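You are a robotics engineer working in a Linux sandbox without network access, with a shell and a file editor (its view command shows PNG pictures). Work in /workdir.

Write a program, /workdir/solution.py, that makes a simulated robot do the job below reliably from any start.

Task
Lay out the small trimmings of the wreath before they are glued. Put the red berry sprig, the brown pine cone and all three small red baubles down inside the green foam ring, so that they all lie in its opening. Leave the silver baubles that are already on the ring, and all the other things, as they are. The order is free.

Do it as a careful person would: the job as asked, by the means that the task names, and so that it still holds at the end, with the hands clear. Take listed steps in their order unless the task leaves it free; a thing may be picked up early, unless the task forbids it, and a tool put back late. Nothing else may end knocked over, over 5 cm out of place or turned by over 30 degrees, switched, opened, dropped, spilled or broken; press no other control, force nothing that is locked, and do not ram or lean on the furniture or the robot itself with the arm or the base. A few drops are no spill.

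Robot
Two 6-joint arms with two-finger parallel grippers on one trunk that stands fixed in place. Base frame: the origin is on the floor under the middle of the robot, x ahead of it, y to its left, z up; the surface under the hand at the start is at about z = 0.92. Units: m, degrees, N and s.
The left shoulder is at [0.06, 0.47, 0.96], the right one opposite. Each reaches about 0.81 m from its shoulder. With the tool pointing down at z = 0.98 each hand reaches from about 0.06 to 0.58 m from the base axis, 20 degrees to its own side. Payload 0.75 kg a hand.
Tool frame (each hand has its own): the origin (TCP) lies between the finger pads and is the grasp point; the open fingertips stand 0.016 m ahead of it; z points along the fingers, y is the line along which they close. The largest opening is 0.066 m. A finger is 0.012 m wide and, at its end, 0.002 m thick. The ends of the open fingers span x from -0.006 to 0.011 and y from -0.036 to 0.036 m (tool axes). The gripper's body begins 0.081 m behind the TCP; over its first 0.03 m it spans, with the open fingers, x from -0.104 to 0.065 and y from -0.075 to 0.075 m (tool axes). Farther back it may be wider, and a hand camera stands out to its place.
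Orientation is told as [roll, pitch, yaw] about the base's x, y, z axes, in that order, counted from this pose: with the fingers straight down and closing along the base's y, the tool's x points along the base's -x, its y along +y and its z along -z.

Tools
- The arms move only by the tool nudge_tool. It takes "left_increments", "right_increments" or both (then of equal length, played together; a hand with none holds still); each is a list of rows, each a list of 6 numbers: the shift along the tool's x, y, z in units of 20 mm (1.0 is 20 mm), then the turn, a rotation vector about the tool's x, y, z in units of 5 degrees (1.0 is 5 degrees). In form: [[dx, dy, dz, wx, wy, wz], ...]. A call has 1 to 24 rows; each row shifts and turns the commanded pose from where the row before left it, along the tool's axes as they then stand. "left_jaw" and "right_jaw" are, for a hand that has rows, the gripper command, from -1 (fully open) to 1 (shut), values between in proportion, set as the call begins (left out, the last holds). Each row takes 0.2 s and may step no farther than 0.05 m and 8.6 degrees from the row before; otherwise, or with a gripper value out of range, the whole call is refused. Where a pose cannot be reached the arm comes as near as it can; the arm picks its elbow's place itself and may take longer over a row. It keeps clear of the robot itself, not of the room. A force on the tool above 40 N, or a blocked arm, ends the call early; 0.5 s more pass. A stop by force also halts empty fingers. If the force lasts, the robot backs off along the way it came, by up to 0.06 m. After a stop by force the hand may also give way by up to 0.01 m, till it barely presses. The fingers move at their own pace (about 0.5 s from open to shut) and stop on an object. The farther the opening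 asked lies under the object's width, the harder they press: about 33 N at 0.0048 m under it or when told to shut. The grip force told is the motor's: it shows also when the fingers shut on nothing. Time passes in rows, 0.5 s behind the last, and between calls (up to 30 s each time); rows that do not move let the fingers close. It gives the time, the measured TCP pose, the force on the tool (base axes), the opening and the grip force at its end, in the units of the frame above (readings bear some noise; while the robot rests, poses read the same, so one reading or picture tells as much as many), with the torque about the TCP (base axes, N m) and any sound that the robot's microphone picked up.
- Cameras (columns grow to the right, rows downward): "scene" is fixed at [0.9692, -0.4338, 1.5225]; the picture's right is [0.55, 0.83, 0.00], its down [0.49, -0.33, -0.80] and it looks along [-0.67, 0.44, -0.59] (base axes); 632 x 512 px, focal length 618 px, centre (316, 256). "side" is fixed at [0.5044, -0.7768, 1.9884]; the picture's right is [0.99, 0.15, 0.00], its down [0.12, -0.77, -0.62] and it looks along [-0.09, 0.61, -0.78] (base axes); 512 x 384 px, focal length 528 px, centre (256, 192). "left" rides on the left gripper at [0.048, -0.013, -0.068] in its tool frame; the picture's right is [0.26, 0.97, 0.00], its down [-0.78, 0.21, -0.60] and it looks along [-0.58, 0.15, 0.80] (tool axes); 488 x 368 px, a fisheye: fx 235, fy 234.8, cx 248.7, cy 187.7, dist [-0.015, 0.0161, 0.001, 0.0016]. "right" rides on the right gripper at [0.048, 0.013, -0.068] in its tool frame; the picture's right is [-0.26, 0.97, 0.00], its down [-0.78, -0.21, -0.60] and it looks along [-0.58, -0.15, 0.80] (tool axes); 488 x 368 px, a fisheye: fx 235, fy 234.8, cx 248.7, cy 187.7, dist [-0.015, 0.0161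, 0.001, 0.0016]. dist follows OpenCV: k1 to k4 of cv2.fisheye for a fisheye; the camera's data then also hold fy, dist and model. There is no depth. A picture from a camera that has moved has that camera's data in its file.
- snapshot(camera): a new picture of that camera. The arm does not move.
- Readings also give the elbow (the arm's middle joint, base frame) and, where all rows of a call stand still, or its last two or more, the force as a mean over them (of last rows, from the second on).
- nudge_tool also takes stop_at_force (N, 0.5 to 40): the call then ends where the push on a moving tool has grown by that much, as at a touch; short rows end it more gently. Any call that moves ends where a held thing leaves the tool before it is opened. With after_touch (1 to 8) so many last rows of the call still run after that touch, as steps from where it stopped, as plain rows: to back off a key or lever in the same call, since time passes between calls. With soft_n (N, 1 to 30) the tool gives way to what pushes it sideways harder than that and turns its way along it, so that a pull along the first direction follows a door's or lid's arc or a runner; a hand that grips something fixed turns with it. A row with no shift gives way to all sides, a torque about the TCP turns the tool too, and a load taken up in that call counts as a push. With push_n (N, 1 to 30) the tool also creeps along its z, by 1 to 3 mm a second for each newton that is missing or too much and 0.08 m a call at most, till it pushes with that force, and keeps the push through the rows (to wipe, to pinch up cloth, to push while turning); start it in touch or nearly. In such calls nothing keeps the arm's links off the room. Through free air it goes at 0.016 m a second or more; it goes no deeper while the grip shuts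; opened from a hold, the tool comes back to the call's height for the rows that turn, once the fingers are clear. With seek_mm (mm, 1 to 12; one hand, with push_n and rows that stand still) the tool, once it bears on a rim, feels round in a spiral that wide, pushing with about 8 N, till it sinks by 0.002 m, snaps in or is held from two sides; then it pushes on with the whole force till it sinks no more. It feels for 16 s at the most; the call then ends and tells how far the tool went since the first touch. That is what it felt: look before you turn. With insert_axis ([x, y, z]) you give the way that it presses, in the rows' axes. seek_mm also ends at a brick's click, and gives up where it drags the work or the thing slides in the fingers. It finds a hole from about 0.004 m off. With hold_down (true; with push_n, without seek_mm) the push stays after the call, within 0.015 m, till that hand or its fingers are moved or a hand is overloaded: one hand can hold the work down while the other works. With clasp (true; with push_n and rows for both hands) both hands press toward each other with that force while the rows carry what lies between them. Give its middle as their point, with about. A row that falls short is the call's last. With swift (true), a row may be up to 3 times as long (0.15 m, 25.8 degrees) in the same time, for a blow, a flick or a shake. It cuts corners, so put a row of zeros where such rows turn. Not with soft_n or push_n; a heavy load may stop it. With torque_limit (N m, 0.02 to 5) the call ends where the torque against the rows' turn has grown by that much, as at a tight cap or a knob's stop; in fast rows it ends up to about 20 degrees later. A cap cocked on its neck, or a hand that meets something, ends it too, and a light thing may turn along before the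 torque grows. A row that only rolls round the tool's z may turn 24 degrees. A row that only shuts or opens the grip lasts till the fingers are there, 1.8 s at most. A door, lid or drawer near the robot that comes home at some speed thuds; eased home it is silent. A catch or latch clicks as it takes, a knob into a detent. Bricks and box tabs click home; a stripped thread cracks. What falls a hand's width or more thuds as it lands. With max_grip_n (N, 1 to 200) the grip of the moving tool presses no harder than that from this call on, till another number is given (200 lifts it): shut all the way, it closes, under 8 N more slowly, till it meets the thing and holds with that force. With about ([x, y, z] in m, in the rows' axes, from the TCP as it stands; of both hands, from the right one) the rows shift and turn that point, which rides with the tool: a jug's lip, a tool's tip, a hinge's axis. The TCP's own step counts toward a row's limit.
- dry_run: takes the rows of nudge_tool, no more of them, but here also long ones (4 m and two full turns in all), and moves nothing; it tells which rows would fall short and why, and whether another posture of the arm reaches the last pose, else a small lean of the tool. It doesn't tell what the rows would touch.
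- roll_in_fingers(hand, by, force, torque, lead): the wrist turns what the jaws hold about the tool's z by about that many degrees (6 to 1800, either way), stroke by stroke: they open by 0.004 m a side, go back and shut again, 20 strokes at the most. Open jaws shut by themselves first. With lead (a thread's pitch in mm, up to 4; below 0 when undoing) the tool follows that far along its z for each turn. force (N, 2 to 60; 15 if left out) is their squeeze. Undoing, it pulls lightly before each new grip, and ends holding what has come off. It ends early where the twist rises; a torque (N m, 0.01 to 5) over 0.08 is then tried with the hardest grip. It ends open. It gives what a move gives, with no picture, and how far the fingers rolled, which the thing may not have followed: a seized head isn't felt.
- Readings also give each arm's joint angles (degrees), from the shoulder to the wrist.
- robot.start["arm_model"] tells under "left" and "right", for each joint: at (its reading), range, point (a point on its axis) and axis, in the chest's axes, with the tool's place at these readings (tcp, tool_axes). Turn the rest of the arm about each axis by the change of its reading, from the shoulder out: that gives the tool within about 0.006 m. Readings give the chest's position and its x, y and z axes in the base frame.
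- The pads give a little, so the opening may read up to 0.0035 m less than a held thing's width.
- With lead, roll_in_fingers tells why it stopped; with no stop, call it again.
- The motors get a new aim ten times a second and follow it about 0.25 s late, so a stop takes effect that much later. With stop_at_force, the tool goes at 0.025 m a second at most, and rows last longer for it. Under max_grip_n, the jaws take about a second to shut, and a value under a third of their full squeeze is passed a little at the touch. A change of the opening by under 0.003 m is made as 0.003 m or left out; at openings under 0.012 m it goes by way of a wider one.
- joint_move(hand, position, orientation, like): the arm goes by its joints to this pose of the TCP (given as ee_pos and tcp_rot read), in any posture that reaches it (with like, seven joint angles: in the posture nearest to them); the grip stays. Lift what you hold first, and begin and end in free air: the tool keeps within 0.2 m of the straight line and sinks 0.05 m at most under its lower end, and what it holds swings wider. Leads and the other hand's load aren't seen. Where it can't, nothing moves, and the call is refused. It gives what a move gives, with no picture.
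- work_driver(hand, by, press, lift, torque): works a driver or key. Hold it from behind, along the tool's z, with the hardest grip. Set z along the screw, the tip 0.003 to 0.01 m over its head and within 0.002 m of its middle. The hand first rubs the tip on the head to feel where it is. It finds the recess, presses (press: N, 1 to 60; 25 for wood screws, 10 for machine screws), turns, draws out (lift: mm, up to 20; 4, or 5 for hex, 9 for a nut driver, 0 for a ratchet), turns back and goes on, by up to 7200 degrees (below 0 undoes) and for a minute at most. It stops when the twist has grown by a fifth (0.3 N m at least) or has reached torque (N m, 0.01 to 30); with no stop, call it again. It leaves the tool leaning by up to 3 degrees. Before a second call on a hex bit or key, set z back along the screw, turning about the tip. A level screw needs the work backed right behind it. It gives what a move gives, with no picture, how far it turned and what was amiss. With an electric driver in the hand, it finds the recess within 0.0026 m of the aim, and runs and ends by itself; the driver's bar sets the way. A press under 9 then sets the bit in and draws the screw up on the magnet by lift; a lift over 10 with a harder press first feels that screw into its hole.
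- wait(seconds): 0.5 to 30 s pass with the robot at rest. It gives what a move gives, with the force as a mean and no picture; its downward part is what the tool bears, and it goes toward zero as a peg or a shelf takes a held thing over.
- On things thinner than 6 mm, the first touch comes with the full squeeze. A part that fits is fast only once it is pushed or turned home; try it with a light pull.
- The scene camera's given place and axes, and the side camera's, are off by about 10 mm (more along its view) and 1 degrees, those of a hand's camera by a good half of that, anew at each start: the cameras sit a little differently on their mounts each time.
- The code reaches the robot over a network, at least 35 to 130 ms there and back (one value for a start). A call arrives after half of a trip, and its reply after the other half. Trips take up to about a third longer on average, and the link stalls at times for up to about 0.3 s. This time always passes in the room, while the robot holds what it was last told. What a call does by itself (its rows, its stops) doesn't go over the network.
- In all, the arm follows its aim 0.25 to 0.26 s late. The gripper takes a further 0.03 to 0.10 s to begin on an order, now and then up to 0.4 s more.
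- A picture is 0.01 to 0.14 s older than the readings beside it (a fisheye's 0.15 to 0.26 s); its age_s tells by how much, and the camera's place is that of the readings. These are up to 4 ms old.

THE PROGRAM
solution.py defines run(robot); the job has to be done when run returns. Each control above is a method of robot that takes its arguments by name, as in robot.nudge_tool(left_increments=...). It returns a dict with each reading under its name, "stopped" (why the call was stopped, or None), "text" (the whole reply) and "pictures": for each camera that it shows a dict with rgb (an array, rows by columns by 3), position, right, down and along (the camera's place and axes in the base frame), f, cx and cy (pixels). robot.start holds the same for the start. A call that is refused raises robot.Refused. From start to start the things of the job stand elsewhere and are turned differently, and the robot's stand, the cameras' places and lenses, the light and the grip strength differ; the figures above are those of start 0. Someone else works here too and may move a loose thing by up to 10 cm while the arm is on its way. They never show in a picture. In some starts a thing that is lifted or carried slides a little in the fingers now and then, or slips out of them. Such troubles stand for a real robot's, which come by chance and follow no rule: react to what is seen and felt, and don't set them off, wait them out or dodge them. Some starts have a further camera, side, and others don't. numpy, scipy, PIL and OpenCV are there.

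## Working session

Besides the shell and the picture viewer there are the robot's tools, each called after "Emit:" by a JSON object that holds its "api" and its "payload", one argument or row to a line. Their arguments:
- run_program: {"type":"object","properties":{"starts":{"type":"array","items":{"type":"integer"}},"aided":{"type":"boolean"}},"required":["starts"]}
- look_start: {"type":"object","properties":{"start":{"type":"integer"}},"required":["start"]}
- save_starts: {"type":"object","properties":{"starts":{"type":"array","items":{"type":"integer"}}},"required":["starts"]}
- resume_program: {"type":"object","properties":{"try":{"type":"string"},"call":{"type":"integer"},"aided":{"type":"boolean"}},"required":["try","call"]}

Start 0 reads:
time_s: 0.0
left_ee_pos: [0.2728, 0.0991, 1.1432]
left_tcp_rot: [0.7, 0.4, -0.1]
left_ft_force: [1.2, -0.1, -1.0]
left_ft_torque: [-0.04, -0.03, -0.01]
left_grip_width: 0.066
left_finger_force: 0.1
left_joint angles: [60.1, 19.3, 0.0, 47.3, 0.0, 114.2, 60.0]
left_elbow: [0.137, 0.3349, 1.2239]
right_ee_pos: [0.3068, -0.1765, 1.1443]
right_tcp_rot: [-0.4, 0.5, 0.1]
right_ft_force: [-0.2, -0.1, 0.4]
right_ft_torque: [-0.01, 0.0, -0.01]
right_grip_width: 0.066
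right_finger_force: 0.1
right_joint angles: [49.9, 8.1, 0.0, 63.4, 0.1, 109.2, 49.7]
right_elbow: [0.1251, -0.393, 1.2491]
chest position: [0.0001, -0.0001, 0.96]
chest axes: [[1.0, 0.0, 0.0], [0.0, 1.0, 0.0], [0.0, 0.0, 1.0]]
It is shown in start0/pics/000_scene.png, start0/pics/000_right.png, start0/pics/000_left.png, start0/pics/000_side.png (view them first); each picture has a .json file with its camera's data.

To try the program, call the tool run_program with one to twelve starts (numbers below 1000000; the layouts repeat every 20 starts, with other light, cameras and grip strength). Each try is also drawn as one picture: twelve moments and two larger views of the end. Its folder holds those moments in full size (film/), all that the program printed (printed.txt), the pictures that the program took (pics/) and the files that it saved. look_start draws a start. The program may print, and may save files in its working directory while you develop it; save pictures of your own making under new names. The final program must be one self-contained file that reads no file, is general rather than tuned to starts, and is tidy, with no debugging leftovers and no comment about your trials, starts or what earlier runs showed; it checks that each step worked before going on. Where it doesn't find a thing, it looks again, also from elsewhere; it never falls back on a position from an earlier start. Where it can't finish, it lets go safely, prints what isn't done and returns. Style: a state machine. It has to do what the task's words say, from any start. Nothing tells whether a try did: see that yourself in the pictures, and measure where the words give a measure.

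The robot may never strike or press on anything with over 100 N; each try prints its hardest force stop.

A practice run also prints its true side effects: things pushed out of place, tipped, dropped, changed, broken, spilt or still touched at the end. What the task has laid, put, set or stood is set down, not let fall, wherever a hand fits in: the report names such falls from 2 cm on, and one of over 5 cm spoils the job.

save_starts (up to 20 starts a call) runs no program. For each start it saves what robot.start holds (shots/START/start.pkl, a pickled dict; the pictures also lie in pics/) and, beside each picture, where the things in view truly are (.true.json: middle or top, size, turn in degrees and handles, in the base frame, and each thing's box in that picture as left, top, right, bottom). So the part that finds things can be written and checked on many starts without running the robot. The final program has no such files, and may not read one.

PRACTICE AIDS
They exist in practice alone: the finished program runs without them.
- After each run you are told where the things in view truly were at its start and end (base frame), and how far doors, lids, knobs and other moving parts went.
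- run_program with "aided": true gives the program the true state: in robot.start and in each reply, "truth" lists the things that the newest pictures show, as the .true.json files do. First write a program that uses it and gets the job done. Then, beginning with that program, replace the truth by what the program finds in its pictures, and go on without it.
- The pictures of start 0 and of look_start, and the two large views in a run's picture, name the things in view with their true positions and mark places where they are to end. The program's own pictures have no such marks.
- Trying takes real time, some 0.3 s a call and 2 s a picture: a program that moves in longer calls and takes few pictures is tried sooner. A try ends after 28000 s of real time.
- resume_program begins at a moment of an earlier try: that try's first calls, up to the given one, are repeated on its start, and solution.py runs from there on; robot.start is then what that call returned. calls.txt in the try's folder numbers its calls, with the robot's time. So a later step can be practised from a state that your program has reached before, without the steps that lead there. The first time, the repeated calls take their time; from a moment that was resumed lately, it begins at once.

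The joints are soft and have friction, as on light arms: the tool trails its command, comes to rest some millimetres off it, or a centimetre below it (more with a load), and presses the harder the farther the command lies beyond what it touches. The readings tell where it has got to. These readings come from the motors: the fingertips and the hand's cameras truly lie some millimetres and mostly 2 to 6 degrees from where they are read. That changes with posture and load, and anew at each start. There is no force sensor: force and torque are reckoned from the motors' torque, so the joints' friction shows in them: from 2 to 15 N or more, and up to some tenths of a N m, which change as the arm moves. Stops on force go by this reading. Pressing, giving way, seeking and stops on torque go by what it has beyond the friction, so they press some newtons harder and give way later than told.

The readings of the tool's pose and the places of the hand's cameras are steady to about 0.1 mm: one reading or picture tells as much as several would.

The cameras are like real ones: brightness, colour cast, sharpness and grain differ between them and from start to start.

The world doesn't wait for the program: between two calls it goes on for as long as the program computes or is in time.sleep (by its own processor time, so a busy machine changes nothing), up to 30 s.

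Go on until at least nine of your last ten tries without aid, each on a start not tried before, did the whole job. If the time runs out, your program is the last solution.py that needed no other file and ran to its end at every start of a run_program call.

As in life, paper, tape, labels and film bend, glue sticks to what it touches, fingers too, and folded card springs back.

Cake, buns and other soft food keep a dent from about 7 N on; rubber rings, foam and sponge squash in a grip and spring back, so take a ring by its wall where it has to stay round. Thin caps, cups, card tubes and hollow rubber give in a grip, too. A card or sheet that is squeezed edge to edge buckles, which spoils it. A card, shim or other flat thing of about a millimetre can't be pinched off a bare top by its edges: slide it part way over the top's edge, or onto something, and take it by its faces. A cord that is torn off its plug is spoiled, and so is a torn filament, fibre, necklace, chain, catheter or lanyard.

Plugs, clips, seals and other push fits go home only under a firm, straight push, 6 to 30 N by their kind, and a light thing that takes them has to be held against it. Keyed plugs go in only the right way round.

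```bash
cd /workdir; ls -laR . | head -50; cat start0/pics/*.json; nproc; python3 -c "import cv2, scipy, numpy, sys; print(cv2.__version__, scipy.__version__, numpy.__version__, sys.version)"; pip list 2>/dev/null
```

```text
.:
total 16
drwxr-xr-x  4 agent agent 4096 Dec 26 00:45 .
drwxr-xr-x 22 root  root  4096 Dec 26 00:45 ..
drwxr-xr-x  2 agent agent 4096 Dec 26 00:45 pics
drwxr-xr-x  3 agent agent 4096 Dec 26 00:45 start0

./pics:
total 8
drwxr-xr-x 2 agent agent 4096 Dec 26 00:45 .
drwxr-xr-x 4 agent agent 4096 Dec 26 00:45 ..

./start0:
total 12
drwxr-xr-x 3 agent agent 4096 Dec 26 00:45 .
drwxr-xr-x 4 agent agent 4096 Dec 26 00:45 ..
drwxr-xr-x 2 agent agent 4096 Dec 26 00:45 pics

./start0/pics:
total 1368
drwxr-xr-x 2 agent agent   4096 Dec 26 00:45 .
drwxr-xr-x 3 agent agent   4096 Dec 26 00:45 ..
-rw-r--r-- 1 agent agent    269 Jan  1  1970 000_left.json
-rw-r--r-- 1 agent agent 301821 Jan  1  1970 000_left.png
-rw-r--r-- 1 agent agent    273 Jan  1  1970 000_right.json
-rw-r--r-- 1 agent agent 247179 Jan  1  1970 000_right.png
-rw-r--r-- 1 agent agent    197 Jan  1  1970 000_scene.json
-rw-r--r-- 1 agent agent 485017 Jan  1  1970 000_scene.png
-rw-r--r-- 1 agent agent    198 Jan  1  1970 000_side.json
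-rw-r--r-- 1 agent agent 333648 Jan  1  1970 000_side.png
{"position": [0.2257, 0.0868, 1.2118], "right": [-0.2546, 0.967, 0.0117], "down": [0.7806, 0.1984, 0.5928], "along": [0.5709, 0.16, -0.8053], "f": 235.0, "cx": 248.7, "cy": 187.7, "fy": 234.8, "dist": [-0.015, 0.0161, 0.001, 0.0016], "model": "fisheye", "age_s": 0.164}{"position": [0.2604, -0.1629, 1.2125], "right": [0.2541, 0.9671, -0.0105], "down": [0.7813, -0.1988, 0.5916], "along": [0.57, -0.1586, -0.8062], "f": 235.0, "cx": 248.7, "cy": 187.7, "fy": 234.8, "dist": [-0.015, 0.0161, 0.001, 0.0016], "model": "fisheye", "age_s": 0.227}{"position": [0.9692, -0.4338, 1.5225], "right": [0.5527, 0.8334, 0.0], "down": [0.495, -0.3282, -0.8045], "along": [-0.6705, 0.4446, -0.5939], "f": 617.7, "cx": 316.0, "cy": 256.0, "age_s": 0.045}{"position": [0.5044, -0.7768, 1.9884], "right": [0.9885, 0.1509, 0.0], "down": [0.1182, -0.7742, -0.6217], "along": [-0.0939, 0.6146, -0.7832], "f": 527.5, "cx": 256.0, "cy": 192.0, "age_s": 0.023}2
4.12.0 1.16.1 2.3.5 3.13.15 (main, Aug  5 2026, 12:25:43) [GCC 15.3.0]
```

View /workdir/start0/pics/000_scene.png

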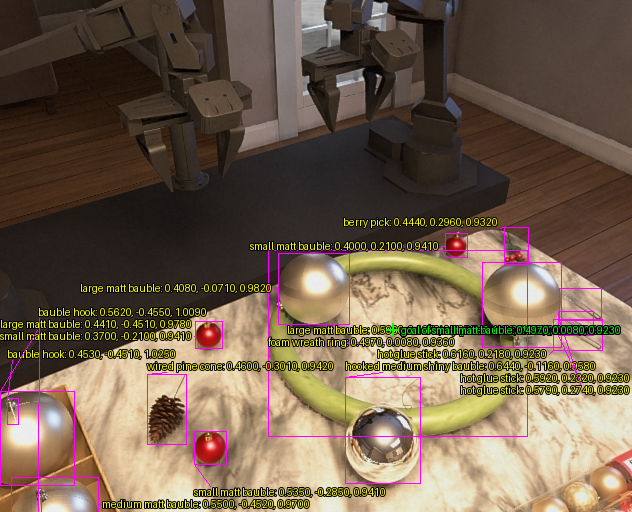

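View /workdir/start0/pics/000_right.png

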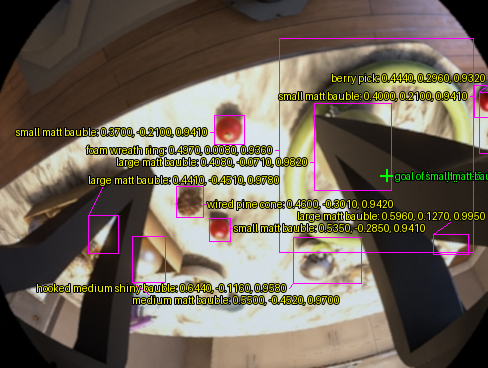

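View /workdir/start0/pics/000_left.png

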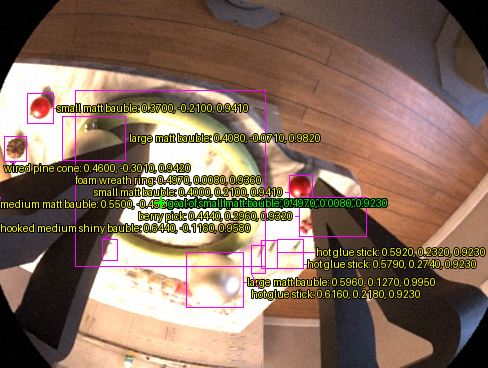

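View /workdir/start0/pics/000_side.png

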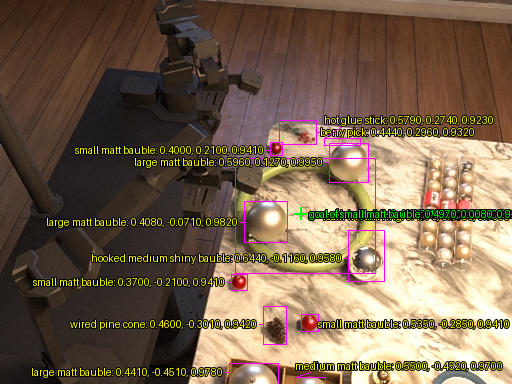

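Emit:
{"api": "save_starts", "payload": {
  "starts": [0,1,2,3,4,5,6,7,8,9,10,11,12,13,14,15,16,17,18,19]
}}

```text
shots/0: start.pkl, pics/000_scene.true.json, pics/000_right.true.json, pics/000_left.true.json, pics/000_side.true.json
shots/1: start.pkl, pics/000_scene.true.json, pics/000_right.true.json, pics/000_left.true.json, pics/000_side.true.json
shots/2: start.pkl, pics/000_scene.true.json, pics/000_right.true.json, pics/000_left.true.json, pics/000_side.true.json
shots/3: start.pkl, pics/000_scene.true.json, pics/000_right.true.json, pics/000_left.true.json, pics/000_side.true.json
shots/4: start.pkl, pics/000_scene.true.json, pics/000_right.true.json, pics/000_left.true.json, pics/000_side.true.json
shots/5: start.pkl, pics/000_scene.true.json, pics/000_right.true.json, pics/000_left.true.json, pics/000_side.true.json
shots/6: start.pkl, pics/000_scene.true.json, pics/000_right.true.json, pics/000_left.true.json, pics/000_side.true.json
shots/7: start.pkl, pics/000_scene.true.json, pics/000_right.true.json, pics/000_left.true.json, pics/000_side.true.json
shots/8: start.pkl, pics/000_scene.true.json, pics/000_right.true.json, pics/000_left.true.json, pics/000_side.true.json
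shots/9: start.pkl, pics/000_scene.true.json, pics/000_right.true.json, pics/000_left.true.json, pics/000_side.true.json
shots/10: start.pkl, pics/000_scene.true.json, pics/000_right.true.json, pics/000_left.true.json, pics/000_side.true.json
shots/11: start.pkl, pics/000_scene.true.json, pics/000_right.true.json, pics/000_left.true.json, pics/000_side.true.json
shots/12: start.pkl, pics/000_scene.true.json, pics/000_right.true.json, pics/000_left.true.json, pics/000_side.true.json
shots/13: start.pkl, pics/000_scene.true.json, pics/000_right.true.json, pics/000_left.true.json, pics/000_side.true.json
shots/14: start.pkl, pics/000_scene.true.json, pics/000_right.true.json, pics/000_left.true.json, pics/000_side.true.json
shots/15: start.pkl, pics/000_scene.true.json, pics/000_right.true.json, pics/000_left.true.json, pics/000_side.true.json
shots/16: start.pkl, pics/000_scene.true.json, pics/000_right.true.json, pics/000_left.true.json, pics/000_side.true.json
shots/17: start.pkl, pics/000_scene.true.json, pics/000_right.true.json, pics/000_left.true.json, pics/000_side.true.json
shots/18: start.pkl, pics/000_scene.true.json, pics/000_right.true.json, pics/000_left.true.json, pics/000_side.true.json
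shots/19: start.pkl, pics/000_scene.true.json, pics/000_right.true.json, pics/000_left.true.json, pics/000_side.true.json
```

```bash
cd /workdir; ls shots/0 shots/0/pics; cat shots/0/pics/000_scene.true.json; echo; python3 -c "
import pickle
d=pickle.load(open('shots/0/start.pkl','rb'))
for k,v in d.items():
    if k=='pictures':
        for c,p in v.items(): print(c,{a:(b if a!='rgb' else b.shape) for a,b in p.items()})
    else: print(k,repr(v))
"
```

```text
shots/0:
pics
start.pkl

shots/0/pics:
000_left.json
000_left.png
000_left.true.json
000_right.json
000_right.png
000_right.true.json
000_scene.json
000_scene.png
000_scene.true.json
000_side.json
000_side.png
000_side.true.json
{"time_s": 0.0, "things": [{"name": "berry pick", "centre": [0.444, 0.296, 0.932], "size": [0.13, 0.039, 0.024], "yaw": 141.0, "tilt": 0, "foot_top_z": [0.92, 0.944], "box": [504, 227, 528, 264]}, {"name": "foam wreath ring", "centre": [0.497, 0.008, 0.936], "size": [0.354, 0.354, 0.045], "yaw": 90.0, "tilt": 0, "foot_top_z": [0.913, 0.959], "box": [268, 250, 527, 436]}, {"name": "wired pine cone", "centre": [0.46, -0.301, 0.942], "size": [0.09, 0.041, 0.041], "yaw": 130.0, "tilt": 15, "foot_top_z": [0.909, 0.975], "box": [147, 374, 186, 444]}, {"name": "small matt bauble", "centre": [0.37, -0.21, 0.941], "size": [0.035, 0.035, 0.043], "yaw": 90.0, "tilt": 0, "foot_top_z": [0.92, 0.963], "box": [195, 321, 222, 348]}, {"name": "small matt bauble", "centre": [0.4, 0.21, 0.941], "size": [0.035, 0.035, 0.043], "yaw": 90.0, "tilt": 0, "foot_top_z": [0.92, 0.963], "box": [445, 233, 467, 257]}, {"name": "small matt bauble", "centre": [0.535, -0.285, 0.941], "size": [0.035, 0.035, 0.043], "yaw": 8.0, "tilt": 0, "foot_top_z": [0.92, 0.963], "box": [194, 431, 226, 464]}, {"name": "large matt bauble",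 "centre": [0.408, -0.071, 0.982], "size": [0.096, 0.096, 0.109], "yaw": -6.0, "tilt": 119, "foot_top_z": [0.905, 1.058], "box": [278, 253, 349, 324]}, {"name": "bauble hook", "centre": [0.453, -0.451, 1.025], "moves": "turns", "axis": [0.0, 1.0, 0.0], "pivot": [0.441, -0.451, 1.032], "now": 118.0, "shut_open": [-118.0, 118.0], "box": [7, 398, 18, 424]}, {"name": "large matt bauble", "centre": [0.596, 0.127, 0.995], "size": [0.096, 0.096, 0.109], "yaw": 51.0, "tilt": 138, "foot_top_z": [0.92, 1.07], "box": [482, 262, 561, 347]}, {"name": "large matt bauble", "centre": [0.441, -0.451, 0.978], "size": [0.096, 0.096, 0.109], "yaw": 90.0, "tilt": 0, "foot_top_z": [0.924, 1.033], "box": [0, 391, 74, 485]}, {"name": "hooked medium shiny bauble", "centre": [0.644, -0.116, 0.958], "size": [0.08, 0.08, 0.117], "yaw": -168.0, "tilt": 95, "foot_top_z": [0.906, 1.011], "box": [345, 377, 420, 483]}, {"name": "bauble hook", "centre": [0.562, -0.455, 1.009], "moves": "turns", "axis": [0.28, 0.96, 0.0], "pivot": [0.55, -0.452, 1.016], "now": 118.0, "shut_open": [-118.0, 118.0], "box": [38, 488, 41, 512]}, {"name": "medium matt bauble", "centre": [0.55, -0.452, 0.97], "size": [0.08, 0.08, 0.092], "yaw": 74.0, "tilt": 0, "foot_top_z": [0.924, 1.016], "box": [11, 477, 98, 512]}, {"name": "hot glue stick", "centre": [0.592, 0.232, 0.923], "size": [0.007, 0.007, 0.1], "yaw": -85.0, "tilt": 90, "foot_top_z": [0.919, 0.928], "box": [558, 311, 593, 335]}, {"name": "hot glue stick", "centre": [0.579, 0.274, 0.923], "size": [0.007, 0.007, 0.1], "yaw": -92.0, "tilt": 90, "foot_top_z": [0.919, 0.928], "box": [559, 288, 601, 320]}, {"name": "hot glue stick", "centre": [0.616, 0.218, 0.923], "size": [0.007, 0.007, 0.1], "yaw": -84.0, "tilt": 90, "foot_top_z": [0.919, 0.928], "box": [553, 319, 602, 350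]}]}
stopped None
text 'time_s: 0.0\nleft_ee_pos: [0.2728, 0.0991, 1.1432]\nleft_tcp_rot: [0.7, 0.4, -0.1]\nleft_ft_force: [1.2, -0.1, -1.0]\nleft_ft_torque: [-0.04, -0.03, -0.01]\nleft_grip_width: 0.066\nleft_finger_force: 0.1\nleft_joint angles: [60.1, 19.3, 0.0, 47.3, 0.0, 114.2, 60.0]\nleft_elbow: [0.137, 0.3349, 1.2239]\nright_ee_pos: [0.3068, -0.1765, 1.1443]\nright_tcp_rot: [-0.4, 0.5, 0.1]\nright_ft_force: [-0.2, -0.1, 0.4]\nright_ft_torque: [-0.01, 0.0, -0.01]\nright_grip_width: 0.066\nright_finger_force: 0.1\nright_joint angles: [49.9, 8.1, 0.0, 63.4, 0.1, 109.2, 49.7]\nright_elbow: [0.1251, -0.393, 1.2491]\nchest position: [0.0001, -0.0001, 0.96]\nchest axes: [[1.0, 0.0, 0.0], [0.0, 1.0, 0.0], [0.0, 0.0, 1.0]]'
time_s 0.0
left_ee_pos [0.2728, 0.0991, 1.1432]
left_tcp_rot [0.7, 0.4, -0.1]
left_ft_force [1.2, -0.1, -1.0]
left_ft_torque [-0.04, -0.03, -0.01]
left_grip_width 0.066
left_finger_force 0.1
left_joint angles [60.1, 19.3, 0.0, 47.3, 0.0, 114.2, 60.0]
left_elbow [0.137, 0.3349, 1.2239]
right_ee_pos [0.3068, -0.1765, 1.1443]
right_tcp_rot [-0.4, 0.5, 0.1]
right_ft_force [-0.2, -0.1, 0.4]
right_ft_torque [-0.01, 0.0, -0.01]
right_grip_width 0.066
right_finger_force 0.1
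right_joint angles [49.9, 8.1, 0.0, 63.4, 0.1, 109.2, 49.7]
right_elbow [0.1251, -0.393, 1.2491]
chest position [0.0001, -0.0001, 0.96]
chest axes [[1.0, 0.0, 0.0], [0.0, 1.0, 0.0], [0.0, 0.0, 1.0]]
scene {'position': array([ 0.9692, -0.4338,  1.5225]), 'right': array([0.5527, 0.8334, 0.    ]), 'down': array([ 0.495 , -0.3282, -0.8045]), 'along': array([-0.6705,  0.4446, -0.5939]), 'f': 617.7, 'cx': 316.0, 'cy': 256.0, 'age_s': 0.045, 'rgb': (512, 632, 3)}
right {'position': array([ 0.2604, -0.1629,  1.2125]), 'right': array([ 0.2541,  0.9671, -0.0105]), 'down': array([ 0.7813, -0.1988,  0.5916]), 'along': array([ 0.57  , -0.1586, -0.8062]), 'f': 235.0, 'cx': 248.7, 'cy': 187.7, 'fy': 234.8, 'dist': array([-0.015 ,  0.0161,  0.001 ,  0.0016]), 'model': 'fisheye', 'age_s': 0.227, 'rgb': (368, 488, 3)}
left {'position': array([0.2257, 0.0868, 1.2118]), 'right': array([-0.2546,  0.967 ,  0.0117]), 'down': array([0.7806, 0.1984, 0.5928]), 'along': array([ 0.5709,  0.16  , -0.8053]), 'f': 235.0, 'cx': 248.7, 'cy': 187.7, 'fy': 234.8, 'dist': array([-0.015 ,  0.0161,  0.001 ,  0.0016]), 'model': 'fisheye', 'age_s': 0.164, 'rgb': (368, 488, 3)}
side {'position': array([ 0.5044, -0.7768,  1.9884]), 'right': array([0.9885, 0.1509, 0.    ]), 'down': array([ 0.1182, -0.7742, -0.6217]), 'along': array([-0.0939,  0.6146, -0.7832]), 'f': 527.5, 'cx': 256.0, 'cy': 192.0, 'age_s': 0.023, 'rgb': (384, 512, 3)}
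arm_model {'left': {'at': [60.14, 19.26, 0.0, 47.29, 0.01, 114.25, 60.04], 'range': [[-175.0, 175.0], [-104.0, 70.0], [0.0, 0.0], [2.0, 178.0], [-175.0, 175.0], [-105.0, 126.0], [-175.0, 175.0]], 'point': [[0.06, 0.47, -0.048], [0.06, 0.47, 0.0], [0.06, 0.47, 0.0], [0.1373, 0.3354, 0.2636], [0.2286, 0.1763, 0.3432], [0.2743, 0.0967, 0.383], [0.2735, 0.098, 0.2782]], 'axis': [[0.0, 0.0, -1.0], [0.8673, 0.4979, 0.0], [0.0, 0.0, 0.0], [0.8673, 0.4979, 0.0], [-0.4567, 0.7956, -0.398], [0.8673, 0.4978, -0.0002], [0.0071, -0.012, 0.9999]], 'slides': [False, False, False, False, False, False, False], 'tcp': [0.2729, 0.0991, 0.1832], 'tool_axes': [[-1.0, 0.001, 0.0063], [0.0011, 0.9999, 0.012], [-0.0063, 0.012, -0.9999]]}, 'right': {'at': [49.88, 8.05, 0.0, 63.39, 0.13, 109.18, 49.75], 'range': [[-175.0, 175.0], [-104.0, 70.0], [0.0, 0.0], [2.0, 178.0], [-175.0, 175.0], [-105.0, 126.0], [-175.0, 175.0]], 'point': [[0.06, -0.47, -0.0481], [0.06, -0.47, 0.0], [0.06, -0.47, 0.0], [0.1251, -0.3928, 0.2887], [0.2473, -0.2478, 0.3524], [0.3083, -0.1753, 0.3842], [0.3074, -0.176, 0.2795]], 'axis': [[0.0, 0.0, 1.0], [-0.7647, 0.6444, 0.0], [0.0, 0.0, 0.0], [-0.7647, 0.6444, 0.0], [0.6109, 0.7249, 0.3184], [-0.7651, 0.6439, 0.0022], [-0.0087, -0.0068, -0.9999]], 'slides': [False, False, False, False, False, False, False], 'tcp': [0.3067, -0.1767, 0.1845], 'tool_axes': [[-1.0, -0.0022, 0.0079], [-0.0022, 1.0, -0.0068], [-0.0079, -0.0068, -0.9999]]}}
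```

```bash
cd /workdir; mkdir -p dev; cat > dev/mont.py <<'E'
import pickle,numpy as np,cv2,sys
def load(s): return pickle.load(open(f'/workdir/shots/{s}/start.pkl','rb'))
if __name__=='__main__':
  for g in range(0,20,4):
    ims=[]
    for s in range(g,g+4):
        im=load(s)['pictures']['scene']['rgb'][...,::-1].copy()
        im=cv2.resize(im,(790,640),interpolation=cv2.INTER_CUBIC)
        cv2.putText(im,str(s),(10,30),0,1,(0,255,255),2)
        ims.append(im)
    cv2.imwrite(f'/workdir/dev/scene_{g}.png',np.vstack([np.hstack(ims[:2]),np.hstack(ims[2:])]))
  for s in range(20):
    d=load(s); print(s,{c:(p['rgb'].shape,p['f'],p['position']) for c,p in d['pictures'].items()})
E
python3 dev/mont.py
```

```text
0 {'scene': ((512, 632, 3), 617.7, array([ 0.9692, -0.4338,  1.5225])), 'right': ((368, 488, 3), 235.0, array([ 0.2604, -0.1629,  1.2125])), 'left': ((368, 488, 3), 235.0, array([0.2257, 0.0868, 1.2118])), 'side': ((384, 512, 3), 527.5, array([ 0.5044, -0.7768,  1.9884]))}
1 {'scene': ((512, 632, 3), 545.5, array([0.8929, 0.4953, 1.6865])), 'right': ((368, 488, 3), 235.0, array([ 0.24  , -0.1943,  1.2122])), 'left': ((368, 488, 3), 235.0, array([0.2528, 0.4586, 1.2269])), 'side': ((384, 512, 3), 430.6, array([ 0.8173, -0.5151,  1.6852]))}
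2 {'scene': ((512, 632, 3), 488.4, array([1.0754, 0.3998, 1.5714])), 'right': ((368, 488, 3), 235.0, array([ 0.2526, -0.1769,  1.2117])), 'left': ((368, 488, 3), 235.0, array([0.2537, 0.4593, 1.2271])), 'side': ((384, 512, 3), 527.5, array([ 0.8897, -0.8962,  1.7517]))}
3 {'scene': ((512, 632, 3), 574.5, array([ 1.0197, -0.3658,  1.6457])), 'right': ((368, 488, 3), 235.0, array([ 0.2539, -0.1754,  1.2126])), 'left': ((368, 488, 3), 235.0, array([0.254 , 0.456 , 1.2269])), 'side': ((384, 512, 3), 415.7, array([0.997 , 0.5109, 1.6475]))}
4 {'scene': ((512, 632, 3), 545.2, array([0.9322, 0.568 , 1.5891])), 'right': ((368, 488, 3), 235.0, array([ 0.2394, -0.1965,  1.2121])), 'left': ((368, 488, 3), 235.0, array([0.2537, 0.4569, 1.2272])), 'side': ((384, 512, 3), 400.7, array([ 1.1403, -0.0024,  1.589 ]))}
5 {'scene': ((512, 632, 3), 490.7, array([ 1.1267, -0.2594,  1.553 ])), 'right': ((368, 488, 3), 235.0, array([ 0.2541, -0.4592,  1.2263])), 'left': ((368, 488, 3), 235.0, array([0.2288, 0.2107, 1.2135])), 'side': ((384, 512, 3), 527.5, array([1.0834, 0.8505, 1.7199]))}
6 {'scene': ((512, 632, 3), 624.8, array([ 1.0074, -0.0837,  1.6021])), 'right': ((368, 488, 3), 235.0, array([ 0.2081, -0.1262,  1.2343])), 'left': ((368, 488, 3), 235.0, array([0.2165, 0.1111, 1.2131])), 'side': ((384, 512, 3), 418.7, array([ 0.5082, -0.6609,  1.5523]))}
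7 {'scene': ((512, 632, 3), 539.0, array([ 0.5769, -0.5613,  1.6917])), 'right': ((368, 488, 3), 235.0, array([ 0.2118, -0.1187,  1.2119])), 'left': ((368, 488, 3), 235.0, array([0.264 , 0.1596, 1.2131])), 'side': ((384, 512, 3), 524.4, array([ 1.1039, -0.0101,  1.6252]))}
8 {'scene': ((512, 632, 3), 547.8, array([ 0.7843, -0.4873,  1.6442])), 'right': ((368, 488, 3), 235.0, array([ 0.2564, -0.1685,  1.2126])), 'left': ((368, 488, 3), 235.0, array([0.2522, 0.458 , 1.2273])), 'side': ((384, 512, 3), 404.8, array([1.0292, 0.2597, 1.6456]))}
9 {'scene': ((512, 632, 3), 494.4, array([ 0.9484, -0.0651,  1.828 ])), 'right': ((368, 488, 3), 235.0, array([ 0.2596, -0.2695,  1.2488])), 'left': ((368, 488, 3), 235.0, array([0.2549, 0.4581, 1.2418])), 'side': ((384, 512, 3), 419.5, array([ 0.8316, -0.6317,  1.5739]))}
10 {'scene': ((512, 632, 3), 630.3, array([ 1.033 , -0.0821,  1.6095])), 'right': ((368, 488, 3), 235.0, array([ 0.2117, -0.1201,  1.2118])), 'left': ((368, 488, 3), 235.0, array([0.2313, 0.0726, 1.2123])), 'side': ((384, 512, 3), 527.5, array([ 0.8885, -0.6518,  1.9291]))}
11 {'scene': ((512, 632, 3), 637.5, array([ 1.0777, -0.0514,  1.6079])), 'right': ((368, 488, 3), 235.0, array([ 0.2585, -0.1672,  1.2117])), 'left': ((368, 488, 3), 235.0, array([0.2334, 0.0634, 1.2126])), 'side': ((384, 512, 3), 413.7, array([ 0.6004, -0.6966,  1.5991]))}
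12 {'scene': ((512, 632, 3), 548.8, array([ 0.8129, -0.5541,  1.6068])), 'right': ((368, 488, 3), 235.0, array([ 0.2127, -0.1168,  1.2124])), 'left': ((368, 488, 3), 235.0, array([0.2338, 0.063 , 1.2116])), 'side': ((384, 512, 3), 527.5, array([1.4076, 0.2594, 1.6896]))}
13 {'scene': ((512, 632, 3), 612.3, array([0.7907, 0.5945, 1.649 ])), 'right': ((368, 488, 3), 235.0, array([ 0.234 , -0.0627,  1.2112])), 'left': ((368, 488, 3), 235.0, array([0.2615, 0.1622, 1.2339])), 'side': ((384, 512, 3), 403.2, array([ 0.6287, -0.4868,  1.6482]))}
14 {'scene': ((512, 632, 3), 588.0, array([0.7811, 0.3878, 1.7454])), 'right': ((368, 488, 3), 235.0, array([ 0.2586, -0.1678,  1.2121])), 'left': ((368, 488, 3), 235.0, array([0.2352, 0.0596, 1.2119])), 'side': ((384, 512, 3), 438.1, array([ 1.0085, -0.476 ,  1.5853]))}
15 {'scene': ((512, 632, 3), 551.1, array([0.9229, 0.5367, 1.622 ])), 'right': ((368, 488, 3), 235.0, array([ 0.2815, -0.287 ,  1.2135])), 'left': ((368, 488, 3), 235.0, array([0.2541, 0.4576, 1.2269])), 'side': ((384, 512, 3), 447.6, array([0.1784, 0.5613, 1.8415]))}
16 {'scene': ((512, 632, 3), 560.4, array([ 0.5014, -0.7095,  1.5512])), 'right': ((368, 488, 3), 235.0, array([ 0.2318, -0.2046,  1.2477])), 'left': ((368, 488, 3), 235.0, array([0.253 , 0.4563, 1.2456])), 'side': ((384, 512, 3), 527.5, array([0.7767, 0.6905, 2.0812]))}
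17 {'scene': ((512, 632, 3), 498.4, array([0.996 , 0.18  , 1.8555])), 'right': ((368, 488, 3), 235.0, array([ 0.2083, -0.1244,  1.2122])), 'left': ((368, 488, 3), 235.0, array([0.2536, 0.4572, 1.2269])), 'side': ((384, 512, 3), 337.0, array([ 0.7621, -0.3889,  1.8547]))}
18 {'scene': ((512, 632, 3), 543.8, array([ 0.7954, -0.3149,  1.7771])), 'right': ((368, 488, 3), 235.0, array([ 0.2237, -0.0899,  1.2113])), 'left': ((368, 488, 3), 235.0, array([0.2237, 0.0905, 1.2124])), 'side': ((384, 512, 3), 527.5, array([ 0.4432, -0.7102,  2.0511]))}
19 {'scene': ((512, 632, 3), 505.9, array([1.0783, 0.093 , 1.6331])), 'right': ((368, 488, 3), 235.0, array([ 0.2374, -0.2005,  1.2127])), 'left': ((368, 488, 3), 235.0, array([0.2548, 0.4573, 1.2272])), 'side': ((384, 512, 3), 342.6, array([ 0.3968, -0.525 ,  1.813 ]))}
```

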